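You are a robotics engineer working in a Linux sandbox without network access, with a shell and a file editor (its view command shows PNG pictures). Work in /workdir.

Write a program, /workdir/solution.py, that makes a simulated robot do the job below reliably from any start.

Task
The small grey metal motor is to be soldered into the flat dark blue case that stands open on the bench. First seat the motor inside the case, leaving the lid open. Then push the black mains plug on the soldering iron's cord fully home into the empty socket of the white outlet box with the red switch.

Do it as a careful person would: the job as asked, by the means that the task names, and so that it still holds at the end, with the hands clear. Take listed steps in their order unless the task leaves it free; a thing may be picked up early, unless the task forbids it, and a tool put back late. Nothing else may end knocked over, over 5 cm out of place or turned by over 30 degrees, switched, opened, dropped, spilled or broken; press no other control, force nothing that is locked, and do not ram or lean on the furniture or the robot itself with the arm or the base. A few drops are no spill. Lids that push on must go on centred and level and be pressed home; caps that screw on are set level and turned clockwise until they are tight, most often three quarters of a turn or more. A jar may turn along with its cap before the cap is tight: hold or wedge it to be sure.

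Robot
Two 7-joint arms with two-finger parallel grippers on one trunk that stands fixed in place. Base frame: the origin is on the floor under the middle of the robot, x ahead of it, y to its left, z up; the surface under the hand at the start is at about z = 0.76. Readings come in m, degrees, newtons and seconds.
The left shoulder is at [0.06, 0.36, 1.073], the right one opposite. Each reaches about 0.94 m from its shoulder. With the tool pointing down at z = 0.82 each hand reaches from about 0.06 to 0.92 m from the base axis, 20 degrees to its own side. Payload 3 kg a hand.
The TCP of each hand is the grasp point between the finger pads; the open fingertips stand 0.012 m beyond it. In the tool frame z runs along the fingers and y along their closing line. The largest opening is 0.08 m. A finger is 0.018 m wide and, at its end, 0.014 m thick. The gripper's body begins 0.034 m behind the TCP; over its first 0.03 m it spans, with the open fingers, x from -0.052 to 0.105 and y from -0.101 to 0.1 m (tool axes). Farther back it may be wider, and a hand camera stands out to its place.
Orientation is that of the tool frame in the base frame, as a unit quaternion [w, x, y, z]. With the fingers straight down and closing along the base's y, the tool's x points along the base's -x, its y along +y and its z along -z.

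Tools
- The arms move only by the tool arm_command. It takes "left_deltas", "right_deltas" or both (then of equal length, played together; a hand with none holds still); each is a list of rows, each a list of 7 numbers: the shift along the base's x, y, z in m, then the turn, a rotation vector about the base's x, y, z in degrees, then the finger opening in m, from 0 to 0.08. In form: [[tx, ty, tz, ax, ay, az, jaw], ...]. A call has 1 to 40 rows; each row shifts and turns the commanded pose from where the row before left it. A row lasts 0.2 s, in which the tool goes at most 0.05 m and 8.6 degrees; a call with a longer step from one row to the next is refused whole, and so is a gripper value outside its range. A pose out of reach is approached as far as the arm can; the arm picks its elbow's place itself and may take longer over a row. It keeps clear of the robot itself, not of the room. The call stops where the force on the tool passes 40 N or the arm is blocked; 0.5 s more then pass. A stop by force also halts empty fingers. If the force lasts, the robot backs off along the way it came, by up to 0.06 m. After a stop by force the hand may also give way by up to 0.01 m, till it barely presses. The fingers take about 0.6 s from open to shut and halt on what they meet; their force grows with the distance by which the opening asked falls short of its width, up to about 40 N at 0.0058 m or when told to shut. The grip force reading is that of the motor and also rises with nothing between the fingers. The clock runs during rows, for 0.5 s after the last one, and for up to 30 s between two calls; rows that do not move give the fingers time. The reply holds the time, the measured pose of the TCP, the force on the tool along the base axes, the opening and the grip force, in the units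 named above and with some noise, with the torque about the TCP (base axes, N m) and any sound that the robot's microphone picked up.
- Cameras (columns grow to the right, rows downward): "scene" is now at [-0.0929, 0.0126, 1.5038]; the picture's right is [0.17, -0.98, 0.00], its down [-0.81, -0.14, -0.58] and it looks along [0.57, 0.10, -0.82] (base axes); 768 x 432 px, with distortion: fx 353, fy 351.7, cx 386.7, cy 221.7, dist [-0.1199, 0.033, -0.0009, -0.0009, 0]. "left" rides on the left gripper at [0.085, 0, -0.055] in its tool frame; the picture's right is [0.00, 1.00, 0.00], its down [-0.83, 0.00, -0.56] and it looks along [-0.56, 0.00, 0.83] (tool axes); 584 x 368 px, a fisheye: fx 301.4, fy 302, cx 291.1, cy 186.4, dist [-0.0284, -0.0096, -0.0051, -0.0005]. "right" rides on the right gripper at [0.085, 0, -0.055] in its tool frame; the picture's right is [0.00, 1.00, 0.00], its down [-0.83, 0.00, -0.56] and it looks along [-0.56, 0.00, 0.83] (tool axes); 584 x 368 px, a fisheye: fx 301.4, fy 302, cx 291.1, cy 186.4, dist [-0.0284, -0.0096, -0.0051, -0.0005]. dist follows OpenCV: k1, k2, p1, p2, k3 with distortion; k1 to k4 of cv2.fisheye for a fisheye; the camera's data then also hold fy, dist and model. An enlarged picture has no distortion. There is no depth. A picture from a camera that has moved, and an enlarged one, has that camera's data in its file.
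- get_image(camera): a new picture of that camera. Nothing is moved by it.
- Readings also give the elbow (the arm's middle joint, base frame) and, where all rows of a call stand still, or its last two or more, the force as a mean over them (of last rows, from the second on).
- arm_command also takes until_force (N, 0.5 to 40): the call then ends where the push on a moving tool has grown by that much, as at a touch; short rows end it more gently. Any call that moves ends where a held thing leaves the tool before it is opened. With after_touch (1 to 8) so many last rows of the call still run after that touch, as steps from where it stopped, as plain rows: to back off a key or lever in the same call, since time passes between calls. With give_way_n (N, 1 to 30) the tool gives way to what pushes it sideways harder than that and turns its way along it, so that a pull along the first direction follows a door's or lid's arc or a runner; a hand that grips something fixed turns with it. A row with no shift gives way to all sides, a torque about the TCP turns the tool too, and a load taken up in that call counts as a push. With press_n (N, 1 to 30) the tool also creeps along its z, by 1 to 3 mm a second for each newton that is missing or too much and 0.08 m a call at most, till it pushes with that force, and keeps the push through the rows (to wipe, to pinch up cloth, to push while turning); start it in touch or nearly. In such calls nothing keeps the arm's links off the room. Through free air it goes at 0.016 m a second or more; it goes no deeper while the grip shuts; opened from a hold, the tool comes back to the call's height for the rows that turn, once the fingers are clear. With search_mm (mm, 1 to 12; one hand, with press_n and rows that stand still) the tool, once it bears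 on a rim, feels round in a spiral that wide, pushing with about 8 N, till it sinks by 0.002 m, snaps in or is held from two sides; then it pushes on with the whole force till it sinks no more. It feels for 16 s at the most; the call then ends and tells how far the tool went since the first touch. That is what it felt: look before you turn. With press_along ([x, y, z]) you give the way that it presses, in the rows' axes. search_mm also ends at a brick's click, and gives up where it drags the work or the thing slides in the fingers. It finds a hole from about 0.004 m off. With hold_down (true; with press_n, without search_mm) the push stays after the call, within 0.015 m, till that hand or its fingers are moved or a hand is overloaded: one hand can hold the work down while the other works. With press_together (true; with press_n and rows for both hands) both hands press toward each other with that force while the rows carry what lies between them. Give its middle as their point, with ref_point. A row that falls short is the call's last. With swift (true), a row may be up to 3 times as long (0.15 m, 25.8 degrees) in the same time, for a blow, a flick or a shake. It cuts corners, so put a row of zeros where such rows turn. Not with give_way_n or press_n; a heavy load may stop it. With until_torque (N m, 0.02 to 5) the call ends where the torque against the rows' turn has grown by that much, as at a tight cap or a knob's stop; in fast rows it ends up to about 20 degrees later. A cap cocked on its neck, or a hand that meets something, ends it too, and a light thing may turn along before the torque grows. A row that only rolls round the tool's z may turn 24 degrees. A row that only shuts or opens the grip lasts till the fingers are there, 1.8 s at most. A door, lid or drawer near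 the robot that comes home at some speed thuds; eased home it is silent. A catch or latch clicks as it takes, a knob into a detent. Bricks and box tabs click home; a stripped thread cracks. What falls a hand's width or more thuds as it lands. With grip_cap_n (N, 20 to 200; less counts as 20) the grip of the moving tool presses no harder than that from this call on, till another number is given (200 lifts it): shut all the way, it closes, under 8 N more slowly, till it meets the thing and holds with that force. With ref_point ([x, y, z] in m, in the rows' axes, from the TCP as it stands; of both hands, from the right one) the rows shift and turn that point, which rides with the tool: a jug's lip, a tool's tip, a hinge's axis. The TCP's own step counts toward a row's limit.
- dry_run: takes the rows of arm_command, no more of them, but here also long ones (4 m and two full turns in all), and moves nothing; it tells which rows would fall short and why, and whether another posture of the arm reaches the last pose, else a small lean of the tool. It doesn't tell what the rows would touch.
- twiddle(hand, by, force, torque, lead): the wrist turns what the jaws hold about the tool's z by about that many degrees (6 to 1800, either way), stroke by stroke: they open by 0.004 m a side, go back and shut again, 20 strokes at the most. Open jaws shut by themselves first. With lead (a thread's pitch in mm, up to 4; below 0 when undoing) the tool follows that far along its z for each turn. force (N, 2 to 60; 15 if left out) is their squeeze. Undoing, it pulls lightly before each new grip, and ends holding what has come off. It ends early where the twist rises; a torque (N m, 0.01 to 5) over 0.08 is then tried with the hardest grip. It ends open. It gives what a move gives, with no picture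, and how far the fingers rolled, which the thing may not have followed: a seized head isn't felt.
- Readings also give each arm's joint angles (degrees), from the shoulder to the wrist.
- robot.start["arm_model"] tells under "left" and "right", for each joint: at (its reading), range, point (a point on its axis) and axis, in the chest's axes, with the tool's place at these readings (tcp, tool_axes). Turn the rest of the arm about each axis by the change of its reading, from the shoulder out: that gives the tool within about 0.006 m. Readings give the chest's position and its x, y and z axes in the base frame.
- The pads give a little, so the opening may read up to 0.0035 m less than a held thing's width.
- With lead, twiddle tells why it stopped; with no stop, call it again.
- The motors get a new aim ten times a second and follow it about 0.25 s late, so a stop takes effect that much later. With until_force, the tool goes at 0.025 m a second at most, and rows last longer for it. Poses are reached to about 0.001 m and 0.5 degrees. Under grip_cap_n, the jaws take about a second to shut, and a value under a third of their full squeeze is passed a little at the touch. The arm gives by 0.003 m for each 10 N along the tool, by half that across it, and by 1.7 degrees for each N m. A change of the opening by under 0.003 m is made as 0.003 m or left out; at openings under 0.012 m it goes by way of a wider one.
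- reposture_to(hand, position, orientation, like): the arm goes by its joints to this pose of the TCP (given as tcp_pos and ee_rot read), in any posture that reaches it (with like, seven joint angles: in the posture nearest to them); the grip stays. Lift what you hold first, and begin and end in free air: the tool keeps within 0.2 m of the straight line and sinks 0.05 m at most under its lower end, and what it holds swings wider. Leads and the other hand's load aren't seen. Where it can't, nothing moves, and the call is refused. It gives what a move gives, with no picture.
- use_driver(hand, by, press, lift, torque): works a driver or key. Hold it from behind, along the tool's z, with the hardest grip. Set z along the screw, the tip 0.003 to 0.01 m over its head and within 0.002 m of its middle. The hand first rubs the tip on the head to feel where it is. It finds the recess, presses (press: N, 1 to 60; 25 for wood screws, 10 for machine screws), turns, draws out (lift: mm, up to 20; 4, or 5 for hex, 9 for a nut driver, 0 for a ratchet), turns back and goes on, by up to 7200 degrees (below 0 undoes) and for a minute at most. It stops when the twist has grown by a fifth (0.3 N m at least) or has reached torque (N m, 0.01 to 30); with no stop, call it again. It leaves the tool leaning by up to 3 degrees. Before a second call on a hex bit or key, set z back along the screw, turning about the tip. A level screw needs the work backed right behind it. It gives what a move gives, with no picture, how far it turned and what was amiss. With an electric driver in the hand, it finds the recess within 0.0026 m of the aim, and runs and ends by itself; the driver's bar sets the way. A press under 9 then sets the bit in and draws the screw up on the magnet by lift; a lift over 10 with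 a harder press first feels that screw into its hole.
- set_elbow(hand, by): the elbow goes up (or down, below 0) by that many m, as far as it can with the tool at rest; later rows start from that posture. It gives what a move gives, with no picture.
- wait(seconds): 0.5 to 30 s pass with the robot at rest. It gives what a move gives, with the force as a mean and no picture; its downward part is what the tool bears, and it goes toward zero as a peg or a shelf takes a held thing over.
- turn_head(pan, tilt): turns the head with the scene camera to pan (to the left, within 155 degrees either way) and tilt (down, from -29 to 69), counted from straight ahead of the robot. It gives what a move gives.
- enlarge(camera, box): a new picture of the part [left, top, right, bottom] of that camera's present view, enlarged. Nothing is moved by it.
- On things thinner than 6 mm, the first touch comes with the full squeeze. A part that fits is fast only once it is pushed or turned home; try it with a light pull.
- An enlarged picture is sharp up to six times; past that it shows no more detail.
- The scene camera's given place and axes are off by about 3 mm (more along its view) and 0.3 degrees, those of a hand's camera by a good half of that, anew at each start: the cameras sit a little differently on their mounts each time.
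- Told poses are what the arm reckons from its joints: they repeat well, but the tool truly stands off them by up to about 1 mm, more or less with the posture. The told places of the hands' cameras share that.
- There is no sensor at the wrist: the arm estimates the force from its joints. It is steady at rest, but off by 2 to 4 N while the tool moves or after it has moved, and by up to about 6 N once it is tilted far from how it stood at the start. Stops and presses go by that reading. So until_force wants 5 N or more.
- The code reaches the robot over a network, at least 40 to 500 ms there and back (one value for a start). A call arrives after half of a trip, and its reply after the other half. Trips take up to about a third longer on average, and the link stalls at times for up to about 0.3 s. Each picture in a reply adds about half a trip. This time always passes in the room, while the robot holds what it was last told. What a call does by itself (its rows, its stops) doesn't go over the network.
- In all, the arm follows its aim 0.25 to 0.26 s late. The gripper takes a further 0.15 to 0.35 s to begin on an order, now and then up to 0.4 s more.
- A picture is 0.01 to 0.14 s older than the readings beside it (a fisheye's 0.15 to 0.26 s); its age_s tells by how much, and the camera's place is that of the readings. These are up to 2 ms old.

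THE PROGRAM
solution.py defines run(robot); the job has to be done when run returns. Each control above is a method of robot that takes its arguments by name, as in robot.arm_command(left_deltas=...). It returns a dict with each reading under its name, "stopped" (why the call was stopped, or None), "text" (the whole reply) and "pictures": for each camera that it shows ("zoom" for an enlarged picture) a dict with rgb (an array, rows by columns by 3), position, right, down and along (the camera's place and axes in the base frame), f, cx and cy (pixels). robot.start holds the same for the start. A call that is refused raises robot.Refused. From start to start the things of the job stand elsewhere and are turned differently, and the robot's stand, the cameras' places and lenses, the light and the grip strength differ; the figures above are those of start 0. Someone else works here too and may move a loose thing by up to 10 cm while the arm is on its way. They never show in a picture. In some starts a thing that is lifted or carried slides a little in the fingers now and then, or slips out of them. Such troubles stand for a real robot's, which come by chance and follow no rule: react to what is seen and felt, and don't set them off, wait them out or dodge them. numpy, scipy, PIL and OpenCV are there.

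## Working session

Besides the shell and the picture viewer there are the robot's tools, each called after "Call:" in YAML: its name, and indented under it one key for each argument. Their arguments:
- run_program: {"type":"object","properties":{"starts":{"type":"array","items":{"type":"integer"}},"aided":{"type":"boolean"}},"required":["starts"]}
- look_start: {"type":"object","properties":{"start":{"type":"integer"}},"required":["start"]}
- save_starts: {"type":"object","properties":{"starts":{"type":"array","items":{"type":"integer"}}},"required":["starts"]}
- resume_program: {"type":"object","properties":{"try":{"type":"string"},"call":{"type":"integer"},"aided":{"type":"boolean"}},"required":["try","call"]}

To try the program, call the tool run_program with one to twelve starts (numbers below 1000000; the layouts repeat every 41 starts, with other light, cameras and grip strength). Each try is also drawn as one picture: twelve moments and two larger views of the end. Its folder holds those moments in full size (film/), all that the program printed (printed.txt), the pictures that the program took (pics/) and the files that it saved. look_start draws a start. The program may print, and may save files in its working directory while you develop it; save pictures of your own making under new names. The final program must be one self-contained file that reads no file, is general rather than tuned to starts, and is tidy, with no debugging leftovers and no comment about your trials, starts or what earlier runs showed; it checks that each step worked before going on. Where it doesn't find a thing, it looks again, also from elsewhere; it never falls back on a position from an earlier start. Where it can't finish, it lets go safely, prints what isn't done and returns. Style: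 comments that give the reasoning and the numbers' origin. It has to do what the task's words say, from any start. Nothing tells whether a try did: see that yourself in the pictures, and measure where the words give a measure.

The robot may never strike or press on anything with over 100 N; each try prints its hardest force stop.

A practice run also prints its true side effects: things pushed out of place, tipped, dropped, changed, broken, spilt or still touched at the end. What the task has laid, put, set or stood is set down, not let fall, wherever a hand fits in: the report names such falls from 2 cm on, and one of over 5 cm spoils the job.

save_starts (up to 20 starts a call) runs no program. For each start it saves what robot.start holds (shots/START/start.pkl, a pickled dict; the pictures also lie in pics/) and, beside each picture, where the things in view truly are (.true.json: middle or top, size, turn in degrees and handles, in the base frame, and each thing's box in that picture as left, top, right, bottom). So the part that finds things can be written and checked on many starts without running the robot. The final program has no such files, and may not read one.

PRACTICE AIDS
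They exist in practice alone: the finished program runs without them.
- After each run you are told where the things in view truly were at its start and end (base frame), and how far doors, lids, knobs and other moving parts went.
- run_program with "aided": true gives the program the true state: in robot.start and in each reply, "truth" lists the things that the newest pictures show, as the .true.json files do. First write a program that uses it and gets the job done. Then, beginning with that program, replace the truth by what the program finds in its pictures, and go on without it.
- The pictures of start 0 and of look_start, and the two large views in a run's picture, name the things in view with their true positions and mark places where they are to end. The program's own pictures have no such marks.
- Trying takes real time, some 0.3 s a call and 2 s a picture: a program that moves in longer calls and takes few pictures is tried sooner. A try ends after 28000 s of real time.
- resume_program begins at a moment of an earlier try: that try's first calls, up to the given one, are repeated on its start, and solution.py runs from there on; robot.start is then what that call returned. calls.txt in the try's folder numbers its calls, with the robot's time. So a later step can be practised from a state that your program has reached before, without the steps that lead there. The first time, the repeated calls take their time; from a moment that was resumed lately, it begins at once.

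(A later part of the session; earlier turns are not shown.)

```bash
cd /workdir && ls && ls src dev runs && wc -l src/* dev/* && cat src/a_head.py
```

```text
dev
mont.py
pics
runs
shots
solution.py
src
start0
tab.py
dev:
aided.py
base.py
build_aided.sh
exp1.py
exp2.py
geo.py
kin.py
meas1.py
mock.py
ortho.py
sheet.py
study.py
study2.py
t1.py

runs:
002_start1
004_start0
005_start0
006_start4
007_start20
008_start20
008_start26
008_start3
008_start9
009_start20
010_start1
010_start14
010_start2
010_start26
010_start28
010_start9
011_start1
011_start20
011_start24
012_start20
013_start24
014_start0
014_start1
014_start20
014_start23

src:
a_head.py
c_rig.py
e_job.py
f_steps.py
  261 src/a_head.py
  119 src/c_rig.py
   44 src/e_job.py
  401 src/f_steps.py
   88 dev/aided.py
   71 dev/base.py
    1 dev/build_aided.sh
   52 dev/exp1.py
   16 dev/exp2.py
   58 dev/geo.py
   14 dev/kin.py
   18 dev/meas1.py
   29 dev/mock.py
   18 dev/ortho.py
   13 dev/sheet.py
   38 dev/study.py
   28 dev/study2.py
   15 dev/t1.py
 1284 total
"""Seat the motor in the open case, then push the iron's plug into the socket.

The things are found by colour and placed by fitting their outlines to
pictures from several cameras. Each move is first tried on a model of the arm,
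because the light lid stands in the way and the socket lies at the very end of
the arm's reach: it is reached only with the fingers pitched forward. Where the
plug can't be picked up at that pitch, it is picked up more steeply and swung
upright in the fingers by pushing its pins against the outlet's front edge.

Lengths are in m, angles in degrees, forces in N, places in the base frame.
"""
import itertools
from collections import namedtuple

import cv2
import numpy as np
from scipy.spatial.transform import Rotation as Rot

BENCH = 0.76                # the bench top, as the task gives it
UP = np.array([0.0, 0.0, 1.0])
SIDE = {"left": 1, "right": -1}

# Sizes of the things, measured from close pictures.
MOTOR_RADIUS, MOTOR_BODY, MOTOR_SHAFT = 0.0105, 0.027, 0.007
CASE = np.array([0.078, 0.118, 0.017])      # the hinge runs along its -x edge
CASE_WALL = 0.002
LID_OPEN = 95.0
PLUG = np.array([0.034, 0.034, 0.024])      # cord towards -x, pins down
PIN_LENGTH, PIN_SPACING, PIN_RADIUS = 0.019, 0.019, 0.002
TIPS = np.array([0.0, 0.0, -PLUG[2] / 2 - PIN_LENGTH])
PLATE_TOP = BENCH + 0.041   # the socket's flat face
PLATE_HALF = 0.042
SWITCH_OFFSET = 0.066       # from the socket's middle to the red switch

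PAD = 0.004                 # the middle of the pads lies this far past the TCP


class Setback(Exception):
    """A step didn't work out; the caller lets go, looks again and retries."""


# --------------------------------------------------------------- geometry
# A hand pose is (x, y, z, heading, pitch, roll) of the middle of the pads.
# With the fingers down, heading is the side where the hand's camera sits;
# pitch swings the fingertips to that side.

def turn(axes, angles):
    return Rot.from_euler(axes, angles, degrees=True).as_matrix()


def wrap(angle):
    return (angle + 180.0) % 360.0 - 180.0


def bearing(vector):
    return np.degrees(np.arctan2(vector[..., 1], vector[..., 0]))


def level(angle):
    """The level unit vector with that bearing."""
    return turn("z", angle)[..., 0]


def unit(vector):
    return vector / np.linalg.norm(vector, axis=-1, keepdims=True)


def tool_axes(pose):
    return turn("ZXY", pose[..., [3, 5, 4]] + [0, 180, 0])


def tool_point(pose):
    return pose[..., :3] - PAD * tool_axes(pose)[..., 2]


def pose_of(point, axes):
    heading, roll, pitch = Rot.from_matrix(axes * [1, -1, -1]).as_euler("ZXY", degrees=True)
    return np.r_[point, heading, -pitch, roll]


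def shifted(pose, shift):
    return pose + np.r_[shift, 0, 0, 0]


def raised(pose, height):
    return shifted(pose, UP * max(0.0, height - pose[2]))


def sample(route, step, angle):
    """Poses along a route (or a batch of routes), its first one left out."""
    poses = []
    for a, b in zip(route, route[1:]):
        change = b - a
        count = max(1, np.linalg.norm(change[..., :3], axis=-1).max() / step,
                    np.linalg.norm(change[..., 3:], axis=-1).max() / angle)
        poses += list(np.linspace(a, b, int(np.ceil(count)) + 1)[1:])
    return np.array(poses)


def corners(size, middle=(0, 0, 0)):
    return np.array(list(itertools.product((-0.5, 0.5), repeat=3))) * size + middle


def box_skin(size, step=0.007):
    """Points on the faces of a box round the origin."""
    lines = [np.linspace(-1, 1, max(2, int(side / step) + 1)) for side in size]
    grid = np.stack(np.meshgrid(*lines), -1).reshape(-1, 3)
    return grid[np.abs(grid).max(1) == 1] * size / 2


def on_case(case, points):
    """From the case's frame to the base frame; a case is (x, y, yaw, lid)."""
    return points @ turn("z", case[2]).T + [case[0], case[1], BENCH]


def on_lid(case, points):
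    """The same from a frame in the middle of the lid."""
    from_hinge = points + [CASE[0] / 2, 0, CASE_WALL / 2]
    return on_case(case, from_hinge @ turn("y", -case[3]).T + [-CASE[0] / 2, 0, CASE[2]])


def case_skin(case):
    tray = box_skin(CASE)
    walls = tray[(np.abs(tray[:, :2]) > CASE[:2] / 2 - 1e-6).any(1)] + UP * CASE[2] / 2
    lid = box_skin(np.r_[CASE[:2], CASE_WALL])
    return np.r_[on_case(case, walls), on_lid(case, lid)]


def plug_axes(plug):
    """A plug is (x, y, z, yaw, roll, tilt) of the middle of its body; tilt
    swings the pins away from the cord."""
    return turn("ZXY", plug[3:] * [1, 1, -1])


# ------------------------------------------------------- the arm as a model

class ArmModel:
    """Kinematics from robot.start["arm_model"], for many postures at once."""

    def __init__(self, model, chest):
        self.zero = np.array(model["at"])
        self.low, self.high = np.array(model["range"]).T + [[3], [-3]]
        self.low[3] = 31        # the elbow is straight, and useless, at 27
        self.points = np.array(model["point"]) + chest
        self.axes = unit(np.array(model["axis"]))
        self.tcp = np.array(model["tcp"]) + chest
        self.tool = Rot.from_matrix(np.array(model["tool_axes"]).T).as_matrix()

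    def forward(self, joints):
        """The TCP, the tool's axes, and each joint's point and axis."""
        spin, shift = np.tile(np.eye(3), (len(joints), 1, 1)), np.zeros((len(joints), 3))
        points, axes = [], []
        for j, angle in enumerate(np.radians(joints - self.zero).T):
            points.append(spin @ self.points[j] + shift)
            axes.append(spin @ self.axes[j])
            link = Rot.from_rotvec(axes[j] * angle[:, None])
            spin = link.as_matrix() @ spin
            shift = link.apply(shift - points[j]) + points[j]
        return spin @ self.tcp + shift, spin @ self.tool, np.stack(points, 1), np.stack(axes, 1)

    def follow(self, joints, poses):
        """Postures for the poses by least joint motion, as the robot moves,
        and what is left of the way (a radian counts as 0.3 m)."""
        goal, goal_axes = tool_point(poses), tool_axes(poses)
        for _ in range(6):
            tcp, tool, points, axes = self.forward(joints)
            error = np.c_[goal - tcp, 0.3 * Rot.from_matrix(goal_axes @ tool.swapaxes(1, 2)).as_rotvec()]
            miss = np.linalg.norm(error, axis=1)
            if miss.max() < 3e-4:
                break
            effect = np.concatenate([np.cross(axes, tcp[:, None] - points), 0.3 * axes], 2)
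            for _ in range(2):      # the second time without joints at their stops
                normal = effect.swapaxes(1, 2) @ effect + 1e-4 * np.eye(6)
                step = np.degrees(effect @ np.linalg.solve(normal, error[..., None]))[..., 0]
                stuck = np.where(step < 0, joints <= self.low, joints >= self.high)
                effect = effect * ~stuck[..., None]
            step /= np.maximum(1, np.abs(step).max(1, keepdims=True) / 20)
            joints = np.clip(joints + step, self.low, self.high)
        return joints, miss

    def overreach(self, pose):
        """How much too far the pose is. By the model, the wrist lies 0.207 up
        the tool's axis and 0.088 off it, and 0.719 from the shoulder with a
        straight elbow; 0.716 leaves the elbow some 11 degrees of bend."""
        fingers = tool_axes(pose)[:, 2]
        way = tool_point(pose) - 0.207 * fingers - self.points[1]
        return np.hypot(way @ fingers, np.linalg.norm(np.cross(way, fingers)) - 0.088) - 0.716

    def drawn_in(self, pose):
        """The pose, drawn towards the shoulder until it is easy to reach."""
        inward = unit((self.points[1] - pose[:3]) * [1, 1, 0])
        return shifted(pose, inward * max(0.0, self.overreach(pose) + 0.025))

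    def wrist_balls(self, joints):
        """Middles of balls of radius WRIST that cover the wrist and forearm."""
        tcp, tool, points, axes = self.forward(joints)
        wrist, across, back = points[:, 5], axes[:, 5], unit(points[:, 3] - points[:, 5])
        balls = [wrist + a * across + b * back for a, b in
                 ((0, 0), (0.04, 0), (0.08, 0), (0.075, 0.07), (0.04, 0.15), (0, 0.23))]
        balls += [tcp - d * tool[..., 2] for d in (0.145, 0.18, 0.215)]
        return np.stack(balls, 1)


WRIST = 0.058


def hand_boxes(gap):
    """The hand as boxes in the tool frame, as rows of (from, to) for x, y and
    z: measured from pictures that one hand took of the other."""
    boxes = [(-0.019, 0.019, -0.104, 0.104, -0.050, -0.033),    # the body
             (-0.027, 0.027, -0.104, 0.104, -0.075, -0.050),
             (-0.032, 0.032, -0.104, 0.104, -0.155, -0.075),
             (-0.053, -0.027, -0.018, 0.018, -0.086, -0.043),   # its connector
             (0.072, 0.113, -0.016, 0.016, -0.085, -0.045),     # the camera
             (0.030, 0.080, -0.008, 0.008, -0.100, -0.068)]     # its bracket
    for half, inner, outer, z0, z1 in ((0.011, 0.011, 0.027, -0.036, -0.014),
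                                       (0.010, 0.008, 0.021, -0.014, -0.006),
                                       (0.009, 0.000, 0.014, -0.006, 0.013)):
        boxes += [(-half, half, gap / 2 + inner, gap / 2 + outer, z0, z1),
                  (-half, half, -gap / 2 - outer, -gap / 2 - inner, z0, z1)]
    return np.array(boxes).reshape(-1, 3, 2)


AMPLE = 0.03    # more room than this makes no difference


def hand_room(pose, boxes, obstacles):
    """The least distance from the boxes to the obstacle points, and to the
    bench for all but the fingers."""
    middles, halves = boxes.mean(2), (boxes[..., 1] - boxes[..., 0]) / 2
    axes, tcp = tool_axes(pose), tool_point(pose)
    heights = tcp[2] + middles @ axes[2] - halves @ np.abs(axes[2]) - BENCH
    room = min(AMPLE, heights[:6].min())
    local = (obstacles - tcp) @ axes
    local = local[((local > boxes[..., 0].min(0) - AMPLE) & (local < boxes[..., 1].max(0) + AMPLE)).all(1)]
    if len(local):
        outside = np.abs(local[:, None] - middles) - halves
        room = min(room, (np.linalg.norm(outside.clip(0), axis=2) + outside.max(2).clip(None, 0)).min())
    return room


def try_routes(model, joints, routes, boxes, obstacles):
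    """End postures of the routes, and the least room along each; -1 where
    the arm can't follow. All routes have the same number of waypoints, and
    each has its own boxes."""
    routes = np.array(routes)
    joints = np.broadcast_to(joints, (len(routes), 7))
    room = np.full(len(routes), AMPLE)
    tall = obstacles[obstacles[:, 2] > BENCH + 0.03][::3]
    for poses in sample(routes.swapaxes(0, 1), 0.02, 10):
        joints, miss = model.follow(joints, poses)
        room[miss > 0.002] = -1
        balls = model.wrist_balls(joints)
        for i in np.flatnonzero(room > 0):
            low = balls[i][balls[i][:, 2] < tall[:, 2].max() + WRIST + AMPLE]
            if len(low):
                room[i] = min(room[i], np.linalg.norm(low[:, None] - tall, axis=2).min() - WRIST)
            room[i] = min(room[i], hand_room(poses[i], boxes[i], obstacles))
    return joints, room
```

```bash
cd /workdir && cat src/c_rig.py src/e_job.py
```

```text
# --------------------------------------------------------------- the robot

class Rig:
    """The robot's controls in terms of poses and routes."""

    def __init__(self, robot):
        self.robot = robot
        self.now = robot.start
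        chest = np.array(robot.start["chest position"])
        self.models = {h: ArmModel(robot.start["arm_model"][h], chest) for h in SIDE}
        self.heading = {h: 180.0 * side for h, side in SIDE.items()}
        self.jaw = dict.fromkeys(SIDE, 0.08)
        self.aim = {h: self.pose(h)[:3] for h in SIDE}
        self.snapped = False

    def call(self, control, **arguments):
        try:
            reply = getattr(self.robot, control)(**arguments)
        except self.robot.Refused as refusal:
            raise Setback(f"{control} was refused: {refusal}") from None
        if "left_tcp_pos" in reply:
            self.now = reply
        self.snapped |= "snap" in reply["text"]
        return reply

    def pose(self, hand):
        """The measured pose, its heading counted on through whole turns."""
        w, x, y, z = self.now[hand + "_ee_rot"]
        axes = Rot.from_quat([x, y, z, w]).as_matrix()
        pose = pose_of(self.now[hand + "_tcp_pos"] + PAD * axes[:, 2], axes)
        pose[3] = self.heading[hand] + wrap(pose[3] - self.heading[hand])
        return pose

    def joints(self, hand):
        return np.array(self.now[hand + "_joint angles"])

    def force(self, hand):
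        return np.array(self.now[hand + "_contact_force"])

    def gap(self, hand):
        return self.now[hand + "_finger_gap"]

    def rows(self, hand, poses):
        axes = tool_axes(poses)
        turns = np.degrees(Rot.from_matrix(axes[1:] @ axes[:-1].swapaxes(1, 2)).as_rotvec())
        return np.c_[np.diff(tool_point(poses), axis=0), turns, np.full(len(turns), self.jaw[hand])].tolist()

    def move(self, hand, route, speed=0.2, touch=None):
        """Follow the route from the measured pose, which also takes out what
        the last move fell short. With touch (N), stop at a contact and say so."""
        route = [self.pose(hand), *route]
        poses = np.r_[[route[0]], sample(route, 0.2 * speed, min(7.0, 60 * speed))]
        for first in range(0, len(poses) - 1, 40):
            part = poses[first:first + 41]
            limit = {"until_force": touch} if touch else {}
            reply = self.call("arm_command", **{hand + "_deltas": self.rows(hand, part)}, **limit)
            self.heading[hand] = (part[:, 3].min() + part[:, 3].max()) / 2
            reached = self.pose(hand)
            self.heading[hand], self.aim[hand] = reached[3], reached[:3]
            if touch and "as much as was asked" in (reply["stopped"] or ""):
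                return True
            if reply["stopped"]:
                raise Setback(reply["stopped"])
            if np.linalg.norm((reached - part[-1]) * [1, 1, 1, 0.003, 0.003, 0.003]) > 0.02:
                raise Setback("the hand fell short of its goal")
        return False

    def settle(self, hand, pose):
        """Go to the pose, and correct until it is met within half a millimetre."""
        for _ in range(3):
            self.move(hand, [pose, pose], speed=0.04)
            if np.linalg.norm((self.pose(hand) - pose)[:3]) < 0.0005:
                break

    def nudge(self, hand, shift):
        """Shift the commanded pose slowly, in contact, and wait for the force."""
        count = int(np.linalg.norm(shift) / 0.003) + 1
        rows = [[*(shift / count).tolist(), 0, 0, 0, self.jaw[hand]]] * count
        reply = self.call("arm_command", **{hand + "_deltas": rows + [[0] * 6 + [self.jaw[hand]]] * 2})
        self.aim[hand] = self.pose(hand)[:3] if reply["stopped"] else self.aim[hand] + shift

    def unload(self, hand):
        """Take the commanded pose back to where the hand is. A hand that lets
        go while it presses would leap onto what lies under it."""
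        for _ in range(3):
            give = self.pose(hand)[:3] - self.aim[hand]
            if np.linalg.norm(give) < 0.0015:
                break
            self.nudge(hand, give)

    def grip(self, hand, opening, force=200):
        self.jaw[hand] = opening
        self.call("arm_command", **{hand + "_deltas": [[0] * 6 + [opening]]}, grip_cap_n=force)
        return self.gap(hand)

    def swing(self, hand, pose):
        """Go to a pose by the joints, in the posture that the model finds from
        the start posture."""
        model = self.models[hand]
        joints, start = model.zero[None], pose_of(model.tcp, model.tool)
        start[3] = 180 * SIDE[hand]
        for step in sample([start, pose], 0.03, 10):
            joints, _ = model.follow(joints, step[None])
        x, y, z, w = Rot.from_matrix(tool_axes(pose)).as_quat()
        self.call("reposture_to", hand=hand, position=tool_point(pose).tolist(),
                  orientation=[w, x, y, z], like=joints[0].tolist())
        self.heading[hand], self.aim[hand] = pose[3], pose[:3]

    def can_follow(self, hand, route):
        """The robot's own word on a route; it also knows where its body is."""
        route = [self.pose(hand), *route]
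        poses = np.r_[[route[0]], sample(route, 0.3, 45)]
        reply = self.call("dry_run", **{hand + "_deltas": self.rows(hand, poses)[:40]})
        return "would fall short" not in reply["text"]

    def picture(self, camera):
        return self.call("get_image", camera=camera)["pictures"][camera]


# ---------------------------------------------------------------- planning

# A leg is a route, the boxes that travel along it, and the room it must have.
Leg = namedtuple("Leg", "route boxes least")
Plan = namedtuple("Plan", "cost hand opening legs grasp")
CLOSE, CLEAR = 0.002, 0.010     # least room next to a thing, and on the way
HOVER = BENCH + 0.15            # the fingertips then pass 4 cm over the lid
MOTOR_PITCHES = (-30, -20, -10, 0, 15, 30, 45)
MOTOR_AHEAD = 0.004             # pads off the motor's middle: more room at the lid
MOTOR_LOAD = np.array([[(-0.022, 0.022), (-0.012, 0.012), (-0.010, 0.020)]])
PLUG_LOAD = np.array([[(-0.035, 0.035), (-0.018, 0.018), (-0.015, 0.040)]])


def windings(pose, hand):
    """The pose with each count of whole turns that the wrist might manage."""
    for turns in range(-2, 3):
        heading = wrap(pose[3]) + 360 * turns
        if -110 < heading * SIDE[hand] < 310:
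            yield np.r_[pose[:3], heading, pose[4:]]


def tightness(room):
    """The cost of passing close by: nothing from 15 mm on, 1 at a touch."""
    return max(0.0, 1 - room / 0.015)


def way_out(pose, boxes, obstacles, case):
    """The best of a few straight ways out of a grasp: (room, pose at its end).
    Leaning away from the lid comes first, as it keeps the cord off it too."""
    lid = on_lid(case, box_skin(np.r_[CASE[:2], 0.0]))
    away = pose[:3] - lid[np.linalg.norm(lid - pose[:3], axis=1).argmin()]
    ways = [UP, -tool_axes(pose)[:, 2], unit(UP + 0.45 * unit(away * [1, 1, 0]))]
    if np.linalg.norm(away) < 0.08:
        ways.reverse()
    rooms = [min(hand_room(shifted(pose, way * d), boxes, obstacles) for d in (0, 0.015, 0.03, 0.05, 0.07, 0.09))
             for way in ways]
    best = int(np.argmax(np.minimum(rooms, 0.015) - 0.001 * np.arange(3)))
    return rooms[best], shifted(pose, ways[best] * 0.09)


def upright(pose):
    return np.r_[pose[:4], 0, 0]
```

```bash
cd /workdir && cat src/f_steps.py
```

```text
# ----------------------------------------------------------------- the job

class Job:
    def __init__(self, robot):
        self.rig = Rig(robot)
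        self.seen = Scene(self.rig)
        self.failed_grasps = []

    # ---- getting about

    def transit(self, hand, goal):
        """A route over everything on the bench. The hand turns with the fingers
        straight down, where it reaches equally far at every heading."""
        model, start = self.rig.models[hand], self.rig.pose(hand)
        if np.abs(goal - start)[3] < 30 and np.linalg.norm((goal - start)[:3]) < 0.06:
            return list(np.linspace(start, goal, 5))
        start_high, goal_high = raised(start, HOVER), raised(goal, HOVER + 0.03)
        return [start, start_high, model.drawn_in(upright(raised(start, HOVER + 0.03))),
                model.drawn_in(upright(goal_high)), goal]

    def go(self, hand, goal):
        """Take the empty hand to a pose in free air; by its joints if a straight
        way is out of the wrist's range."""
        if np.abs((self.rig.pose(hand) - goal) * [1, 1, 1, 0.002, 0.002, 0.002]).max() < 0.01:
            return
        self.rig.jaw[hand] = 0.08
        route = self.transit(hand, goal)
        if self.rig.can_follow(hand, route[1:]):
            self.rig.move(hand, route[1:] + [goal], speed=0.24)
        else:
            self.rig.move(hand, [raised(route[2], HOVER + 0.1)])
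            self.rig.swing(hand, goal)

    def rest(self, hand):
        """Out of the other arm's way, with the camera looking across the bench."""
        self.go(hand, np.array([0.36, 0.56 * SIDE[hand], 1.08, 115 * SIDE[hand], -20, 0]))

    def survey(self, *things):
        """Look at the bench from both sides and from the head."""
        if self.seen.socket is None:
            for hand in SIDE:
                self.rest(hand)
            self.seen.find_socket()
        x, y = self.seen.socket[:2]
        for hand, side in SIDE.items():
            self.go(hand, np.array([x - 0.28, y + 0.21 * side, 1.05, 90 * side, 0, 0]))
        self.seen.survey(things)

    # ---- choosing a grasp

    def choose(self, plans, obstacles):
        """The cheapest plan that the model and the robot can both follow."""
        plans, passed = sorted(plans, key=lambda plan: plan.cost)[:600], []
        while plans or passed:
            if passed and (not plans or passed[0].cost <= plans[0].cost + 0.15):
                plan = passed.pop(0)
                if self.rig.can_follow(plan.hand, [pose for leg in plan.legs for pose in leg.route[1:]]):
                    return plan
                continue
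            hand = plans[0].hand
            batch = [plan for plan in plans if plan.hand == hand][:20]
            plans = [plan for plan in plans if not any(plan is taken for taken in batch)]
            passed = sorted(passed + self.rehearse(batch, obstacles), key=lambda plan: plan.cost)
        return None

    def rehearse(self, batch, obstacles):
        """Those of one hand's plans that pass on the model, at their full cost."""
        hand = batch[0].hand
        joints = self.rig.joints(hand)
        for i in range(len(batch[0].legs)):
            legs = [plan.legs[i] for plan in batch]
            joints, rooms = try_routes(self.rig.models[hand], joints, [leg.route for leg in legs],
                                       [leg.boxes for leg in legs], obstacles)
            fits = rooms > legs[0].least
            batch = [plan._replace(cost=plan.cost + 0.3 * tightness(room - legs[0].least))
                     for plan, room, fit in zip(batch, rooms, fits) if fit]
            joints = joints[fits]
            if not batch:
                break
        return batch

    def pick_plans(self, hand, grasp, cost, openings, obstacles):
        """Plans up to the lift for one grasp: over to it, and down and up."""
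        for opening in openings:
            boxes = hand_boxes(opening)
            if self.rig.models[hand].overreach(grasp) > 0 or hand_room(grasp, boxes, obstacles) < CLOSE:
                continue
            room, out = way_out(grasp, boxes, obstacles, self.seen.case)
            if room < CLOSE:
                continue
            extra = tightness(room) + 15 * (openings[0] - opening)
            extra += sum(0.5 for failed in self.failed_grasps if np.abs(wrap(failed - grasp)[3:5]).max() < 8)
            for wound in windings(grasp, hand):
                back = np.r_[out[:3], wound[3:]]
                there = self.transit(hand, raised(back, HOVER))
                legs = [Leg(there, hand_boxes(0.08), CLEAR), Leg([there[-1], back, wound, back], boxes, CLOSE)]
                travel = np.linalg.norm((there[-1] - there[0]) * [1, 1, 1, 0.002, 0.002, 0.002])
                yield Plan(cost + extra + 0.3 * min(travel, 0.4), hand, opening, legs, wound)

    def fetch(self, thing, make_plan, width, force):
        """Go over the thing, look at it again from there, as it may have been
        moved meanwhile, and take it. Returns the plan with the rest of the way."""
        rig, looked_from = self.rig, None
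        for _ in range(5):
            plan = make_plan()
            if plan is None:
                raise Setback(f"found no way to take the {thing}")
            hand, hover = plan.hand, plan.legs[0].route[-1]
            if hand == looked_from and np.abs((rig.pose(hand) - hover) * [1, 1, 1, 0.002, 0.002, 0.002]).max() < 0.04:
                break
            self.rest("left" if hand == "right" else "right")
            rig.jaw[hand] = 0.08
            rig.move(hand, plan.legs[0].route[1:] + [hover], speed=0.24)
            self.seen.look_closely(hand, thing)
            looked_from = hand
        else:
            raise Setback(f"the {thing} doesn't stay put")
        back, near = plan.legs[1].route[1], 0.75 * plan.grasp + 0.25 * plan.legs[1].route[1]
        rig.jaw[hand] = plan.opening
        rig.move(hand, [hover, hover, back, back], speed=0.12)
        rig.move(hand, [near], speed=0.08)
        if rig.move(hand, [plan.grasp], speed=0.025, touch=10) and (rig.pose(hand) - plan.grasp)[2] > 0.004:
            self.failed_grasps.append(plan.grasp)
            raise Setback(f"the fingers met something above the {thing}")
        if not width[0] < rig.grip(hand, 0.0, force) < width[1]:
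            self.failed_grasps.append(plan.grasp)
            raise Setback(f"the fingers didn't close on the {thing} as they should")
        rig.move(hand, [near, back], speed=0.08)
        return plan

    # ---- the motor

    def motor_places(self, obstacles):
        """Hand poses that lay the motor down near the middle of the case, as
        (cost, pose, pose above it). The hand is far wider than the case, so
        its long side must run along the lid, and it leans away from it."""
        places, boxes = [], hand_boxes(0.036)
        for heading, pitch, x in itertools.product((0, -25, 25, 180, 155, 205), MOTOR_PITCHES, (0.002, 0.008, 0.013)):
            height = CASE_WALL + MOTOR_RADIUS + pad_lift(pitch)
            spot = on_case(self.seen.case, np.array([x, 0, height]) + MOTOR_AHEAD * level(heading))
            pose = np.r_[spot, self.seen.case[2] + heading, pitch, 0]
            if hand_room(pose, boxes, obstacles) > 0.004:
                room, out = way_out(pose, boxes, obstacles, self.seen.case)
                if room > 0.004:
                    places.append((1.5 * tightness(room) + 15 * x + 0.1 * (heading % 180 != 0), pose, out))
        return places

    def motor_carries(self, plan, start, places):
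        """The plan, carried on from the pose start to each of the places."""
        model, boxes = self.rig.models[plan.hand], hand_boxes(0.036)
        for cost, place, out in places:
            # A motor that is let go askew drops at one end: 4 mm at 15 degrees.
            askew = abs(place[4] - plan.grasp[4])
            if askew > 16 or model.overreach(place) > 0:
                continue
            place = shifted(place, UP * 0.012 * np.sin(np.radians(askew)))
            for wound in windings(place, plan.hand):
                above = raised(np.r_[out[:3], wound[3:]], HOVER - 0.02)
                turned = np.r_[start[:2], above[2], wound[3], 0, 0]
                way = [start, raised(start, above[2]), model.drawn_in(upright(raised(start, above[2]))),
                       model.drawn_in((turned + above) / 2), above]
                legs = [Leg(way, np.r_[boxes, MOTOR_LOAD], CLEAR),
                        Leg([above, np.r_[out[:3], wound[3:]], wound], boxes, CLOSE)]
                yield plan._replace(cost=plan.cost + cost + 0.02 * askew + 0.001 * abs(wound[3] - start[3]),
                                    legs=plan.legs + legs)

    def motor_plan(self):
        """Across the motor's body if there is room, else by its ends. The plug
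        and the cord come to no harm if brushed, so they are given up last."""
        motor = self.seen.motor
        for obstacles in (self.seen.obstacles("plug", "cord"), self.seen.obstacles("plug"), self.seen.obstacles()):
            places, plans = self.motor_places(obstacles), []
            for hand, aside, pitch in itertools.product(SIDE, (0, 180, 90, 270), MOTOR_PITCHES):
                by_ends = aside % 180 != 0
                spot = motor[:3] + UP * pad_lift(pitch) + level(motor[3]) * MOTOR_SHAFT / 2
                spot += (not by_ends) * MOTOR_AHEAD * level(motor[3] + aside)
                grasp = np.r_[spot, motor[3] + aside, pitch, 0]
                cost = 0.9 * by_ends + 0.004 * abs(pitch) - 0.5 * SIDE[hand] * motor[1]
                for plan in self.pick_plans(hand, grasp, cost + 0.3, (0.046,) if by_ends else (0.04, 0.03), obstacles):
                    plans += self.motor_carries(plan, plan.legs[1].route[-1], places)
            plan = self.choose(plans, obstacles)
            if plan:
                return plan
        return None

    def seat_motor(self):
        rig = self.rig
        plan = self.fetch("motor", self.motor_plan, (0.017, 0.036), 200)
        hand = plan.hand
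        for _ in range(3):
            rig.move(hand, plan.legs[-2].route[1:] + plan.legs[-2].route[-1:], speed=0.15)
            if self.seen.case_stayed(hand):
                break
            obstacles = self.seen.obstacles("plug")
            plans = self.motor_carries(plan._replace(legs=[]), rig.pose(hand), self.motor_places(obstacles))
            plan = self.choose(list(plans), obstacles)
            if plan is None:
                raise Setback("found no way into the case")
        _, out, place = plan.legs[-1].route
        rig.move(hand, [out, 0.8 * place + 0.2 * out], speed=0.08)
        rig.move(hand, [place], speed=0.02, touch=6)
        if rig.gap(hand) < 0.015 or (rig.pose(hand) - place)[2] > 0.008:
            raise Setback("the motor didn't come down on the case's floor")
        rig.grip(hand, rig.gap(hand) + 0.012)
        rig.move(hand, [out, raised(out, HOVER)], speed=0.08)

    # ---- the plug

    def at_outlet(self, place):
        """A point given from the middle of the socket's face, x away from the robot."""
        return self.seen.socket[:3] + turn("z", self.seen.socket[3]) @ place

    def pose_for(self, held, tips, tilt=0.0):
        """The hand pose that brings the pins' tips to a place at the outlet, the
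        plug being tilted by so much (pins forward)."""
        pose = np.r_[0, 0, 0, self.seen.socket[3] - held.yaw, held.pitch + tilt, 0]
        pose[:3] = self.at_outlet(np.array(tips)) - tool_axes(pose) @ held.tips
        return pose

    def least_pitch(self, hand, held, slack=0.0):
        """The least pitch at which the hand, swung about the pads, would reach
        the plug in the socket. Past 56 degrees the reach grows no more."""
        seated = self.pose_for(held, (0, 0, -PIN_LENGTH))
        pitches = [pitch for pitch in range(10, 57)
                   if self.rig.models[hand].overreach(np.r_[seated[:4], pitch, 0]) < slack]
        return min(pitches, default=None)

    def roomiest(self, poses):
        """The first of the poses at the outlet that has room, else the best."""
        lid = case_skin(self.seen.case)
        rooms = [hand_room(pose, hand_boxes(PLUG[1]), lid) for pose in poses]
        return int(np.argmax(np.minimum(rooms, 0.012)))

    def waiting_pose(self, pitch):
        """Before the outlet, where the hand's camera looks down on the holes."""
        poses = [np.r_[self.at_outlet(np.array(place)), self.seen.socket[3], pitch, 0] for place in
                 ((-0.068, 0, 0.045), (-0.068, 0.03, 0.045), (-0.068, -0.03, 0.045), (-0.06, 0, 0.08))]
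        return poses[self.roomiest(poses)]

    def swing_route(self, held, wanted):
        """The poses that swing the plug between the pads by pushing its pins
        against the plate's front edge: an arc about the tips, which stay 9 mm
        under the plate's top. It goes 25 degrees at most before the next look."""
        pitch = np.clip(held.pitch + 40, wanted - 10, wanted + 2)
        first = pitch - held.pitch
        last = max(first - 25, pitch - wanted) - 3      # pads and arm give by 3 degrees
        routes = []
        for y in (0, 0.028, -0.028):
            wall = np.array([-PLATE_HALF - PIN_RADIUS, y, -0.009])
            route = [self.pose_for(held, wall - [0.005, 0, 0], first)]
            for tilt in np.linspace(first, last, 5):
                swung = held._replace(pitch=pitch - tilt, tips=turn("y", tilt - first) @ held.tips)
                route.append(self.pose_for(swung, wall + [0.0005, 0, 0], tilt))
            routes.append(route)
        return routes[self.roomiest([route[0] for route in routes])]

    def plug_carries(self, plan, start, held, wanted):
        """The plan, carried on from the pose start to the socket. The plug goes
        round the case the way its cord came, so that the cord isn't drawn
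        across the lid."""
        model, case, boxes = self.rig.models[plan.hand], self.seen.case, hand_boxes(PLUG[1])
        waiting = self.waiting_pose(max(wanted, held.pitch))
        edge = self.swing_route(held, wanted)[0] if held.pitch < wanted - 4 else waiting
        ready = held_as(tool_axes(np.r_[0, 0, 0, 0, held.pitch, 0.0]) @ held.tips, waiting[4])
        # The last 8 mm are left out: the lid gives that much and springs no harm.
        ending = [waiting, edge, waiting, self.pose_for(ready, (0, 0, 0.015)), self.pose_for(ready, (0, 0, -0.011))]
        ends = np.array([start[:2], waiting[:2]]) - case[:2]
        angles = np.linspace(self.seen.plug_bearing(start), bearing(ends[1]), 6)[1:5]
        radii = np.maximum(np.linspace(*np.linalg.norm(ends, axis=1), 6)[1:5], 0.12)
        round_case = case[:2] + level(angles[:, None])[:, :2] * radii[:, None]
        for height in (0.13, 0.19):
            lifted = raised(start, BENCH + height)
            way = [start, lifted, model.drawn_in(upright(lifted))]
            for spot, turned, pitched in zip(round_case, (0.3, 0.7, 1, 1), (0, 0, 0.4, 0.8)):
                heading = start[3] + turned * (waiting[3] - start[3])
                way.append(model.drawn_in(np.r_[spot, lifted[2], heading, pitched * waiting[4], 0]))
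            way.append(raised(waiting, lifted[2]))
            legs = [Leg(way, np.r_[boxes, PLUG_LOAD], CLEAR), Leg([way[-1], *ending], boxes, 0.001)]
            yield plan._replace(cost=plan.cost + 3 * height + 0.001 * abs(start[3]), legs=plan.legs + legs)

    def plug_plan(self):
        """The fingers close along the line of the pins, on the plug's rear half,
        which adds to the reach. Best is the hand on the cord's side: the cord
        then leaves the socket towards the robot and stays from under the plug."""
        plug, plans = self.seen.plug, []
        obstacles = self.seen.obstacles("motor")
        for hand in SIDE:
            body = np.array([0.008, 0, -0.003])         # the plug's middle from the pads
            if (self.least_pitch(hand, held_as(body + TIPS, 0)) or 90) > 36:
                body = np.array([0.013, 0, -0.004])
            least = self.least_pitch(hand, held_as(body + TIPS, 0))
            if least is None:
                continue
            for flip, pitch in itertools.product((0, 180), [*range(-30, least - 4, 5), least + 2, least + 4, least + 10]):
                axes = plug_axes(plug) @ turn("z", flip)
                grasp = pose_of(plug[:3] - axes @ body, axes @ tool_axes(np.r_[0, 0, 0, 0, pitch, 0.0]))
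                if abs(grasp[5]) > 25 or not -40 < grasp[4] < 60:
                    continue
                swing = max(0, least - pitch)
                cost = 0.01 * least + 0.01 * abs(pitch - least - 4) * (swing == 0) + 0.15 * (swing > 0) + (swing / 50) ** 2
                cost += (flip > 0) * (3.0 if self.seen.cord_loops else 0.8)
                for plan in self.pick_plans(hand, grasp, cost, (0.05, 0.043), obstacles):
                    plans += self.plug_carries(plan, plan.legs[1].route[-1], held_as(body + TIPS, pitch),
                                               least + 4 if swing else pitch)
        return self.choose(plans, obstacles)

    def straighten_plug(self, hand):
        """Swing the plug until the socket is in reach; returns how it is held.
        In the lightest grip it turns at about 7 N on the pins."""
        rig = self.rig
        for _ in range(6):
            held = self.seen.held_plug(hand)
            least = self.least_pitch(hand, held, 0.0012)
            if least is None:
                break
            if held.pitch >= least:
                return held
            route = self.swing_route(held, least + 5)
            rig.grip(hand, 0.0, 20)
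            rig.move(hand, [raised(route[0], rig.pose(hand)[2])], speed=0.05)
            rig.settle(hand, route[0])
            rig.move(hand, route[1:], speed=0.008, touch=22)
            rig.move(hand, [shifted(rig.pose(hand), -0.008 * level(route[0][3]))], speed=0.04)
            rig.grip(hand, 0.0)
            waiting = self.waiting_pose(rig.pose(hand)[4])
            rig.move(hand, [waiting, waiting], speed=0.05)
        raise Setback("the plug can't be brought to an angle that reaches the socket")

    def enter_socket(self, hand, held):
        """Lower the pins into the holes. What is least sure is the plug's tilt in
        the fingers, so further tries go forward and back. Returns the hand's
        height at which the tips are level with the face."""
        rig = self.rig
        for dx, dy in ((0, 0), (0.0015, 0), (-0.0015, 0), (0.003, 0), (-0.003, 0), (0, 0.0015), (0, -0.0015)):
            level_with = self.pose_for(held, (dx, dy, 0))
            rig.settle(hand, shifted(level_with, UP * 0.004))
            rig.move(hand, [shifted(level_with, UP * -0.010)], speed=0.01, touch=12)
            if level_with[2] - rig.pose(hand)[2] > 0.003:
                return level_with[2]
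            rig.move(hand, [shifted(rig.pose(hand), UP * 0.005)], speed=0.04)
        raise Setback("the pins didn't find the holes")

    def push(self, hand, rest_force):
        """Press down with up to 33 N: the task names 25, and the robot stops at 40.
        The stretched arm gives about 1 mm a newton downward but is over ten
        times stiffer along its length, and pressing swings it outward."""
        rig = self.rig
        outward = unit((rig.pose(hand)[:3] - rig.models[hand].points[1]) * [1, 1, 0])
        for _ in range(25):
            force = rig.force(hand) - rest_force
            if force[2] > 31 or (rig.snapped and force[2] > 18):
                break
            step = np.clip((33 - force[2]) / 3500, 0.0015, 0.005)
            rig.nudge(hand, -UP * step + outward * (np.clip(force @ outward, -15, 15) / 25000 - 0.1 * step))
        rig.unload(hand)

    def plug_in(self):
        rig = self.rig
        plan = self.fetch("plug", self.plug_plan, (0.031, 0.0368), 200)
        hand = plan.hand
        rig.move(hand, plan.legs[-2].route[1:], speed=0.15)
        front = plan.legs[-1].route[1]
        rig.move(hand, [front, front], speed=0.08)
        held = self.straighten_plug(hand)
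        # Low over the plate if there is room: its edge then holds the cord back.
        before = [self.pose_for(held, tips) for tips in ((-0.05, 0, 0.003), (-0.045, 0.025, 0.003), (-0.01, 0, 0.025))]
        rig.move(hand, [before[self.roomiest(before)]], speed=0.05)
        rig.move(hand, [self.pose_for(held, (0, 0, 0.003))], speed=0.04)
        rest_force = rig.force(hand)
        rig.snapped = False
        face = self.enter_socket(hand, held)
        for _ in range(3):
            self.push(hand, rest_force)
            self.note("pushed", hand, face - rig.pose(hand)[2], rig.snapped)
            if rig.snapped:
                break
            # A plug tilted by over 2 degrees jams. Let go of, it stands up in the
            # holes by itself; it is taken higher, as it may have slid in the pads.
            rig.grip(hand, PLUG[1] + 0.006)
            rig.move(hand, [shifted(rig.pose(hand), UP * 0.002)], speed=0.02)
            rig.grip(hand, 0.0)
        rig.grip(hand, PLUG[1] + 0.014)
        pose = rig.pose(hand)
        rig.move(hand, [shifted(pose, UP * 0.04), rig.models[hand].drawn_in(raised(pose, HOVER))], speed=0.08)

    def note(self, *a):
        pass


def pad_lift(pitch):
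    """How far over a lying motor's axis the pads take it, so that the lowest
    corner of the 18 mm pads stays 3 mm over what the motor lies on."""
    angle = np.radians(abs(pitch))
    return 0.009 * (np.cos(angle) + np.sin(angle)) + 0.003 - MOTOR_RADIUS


def held_as(tips, pitch):
    """The hold on an upright plug whose tips lie there from the pads."""
    return Held(tool_axes(np.r_[0, 0, 0, 0, pitch, 0.0]).T @ tips, pitch, 0.0)
```

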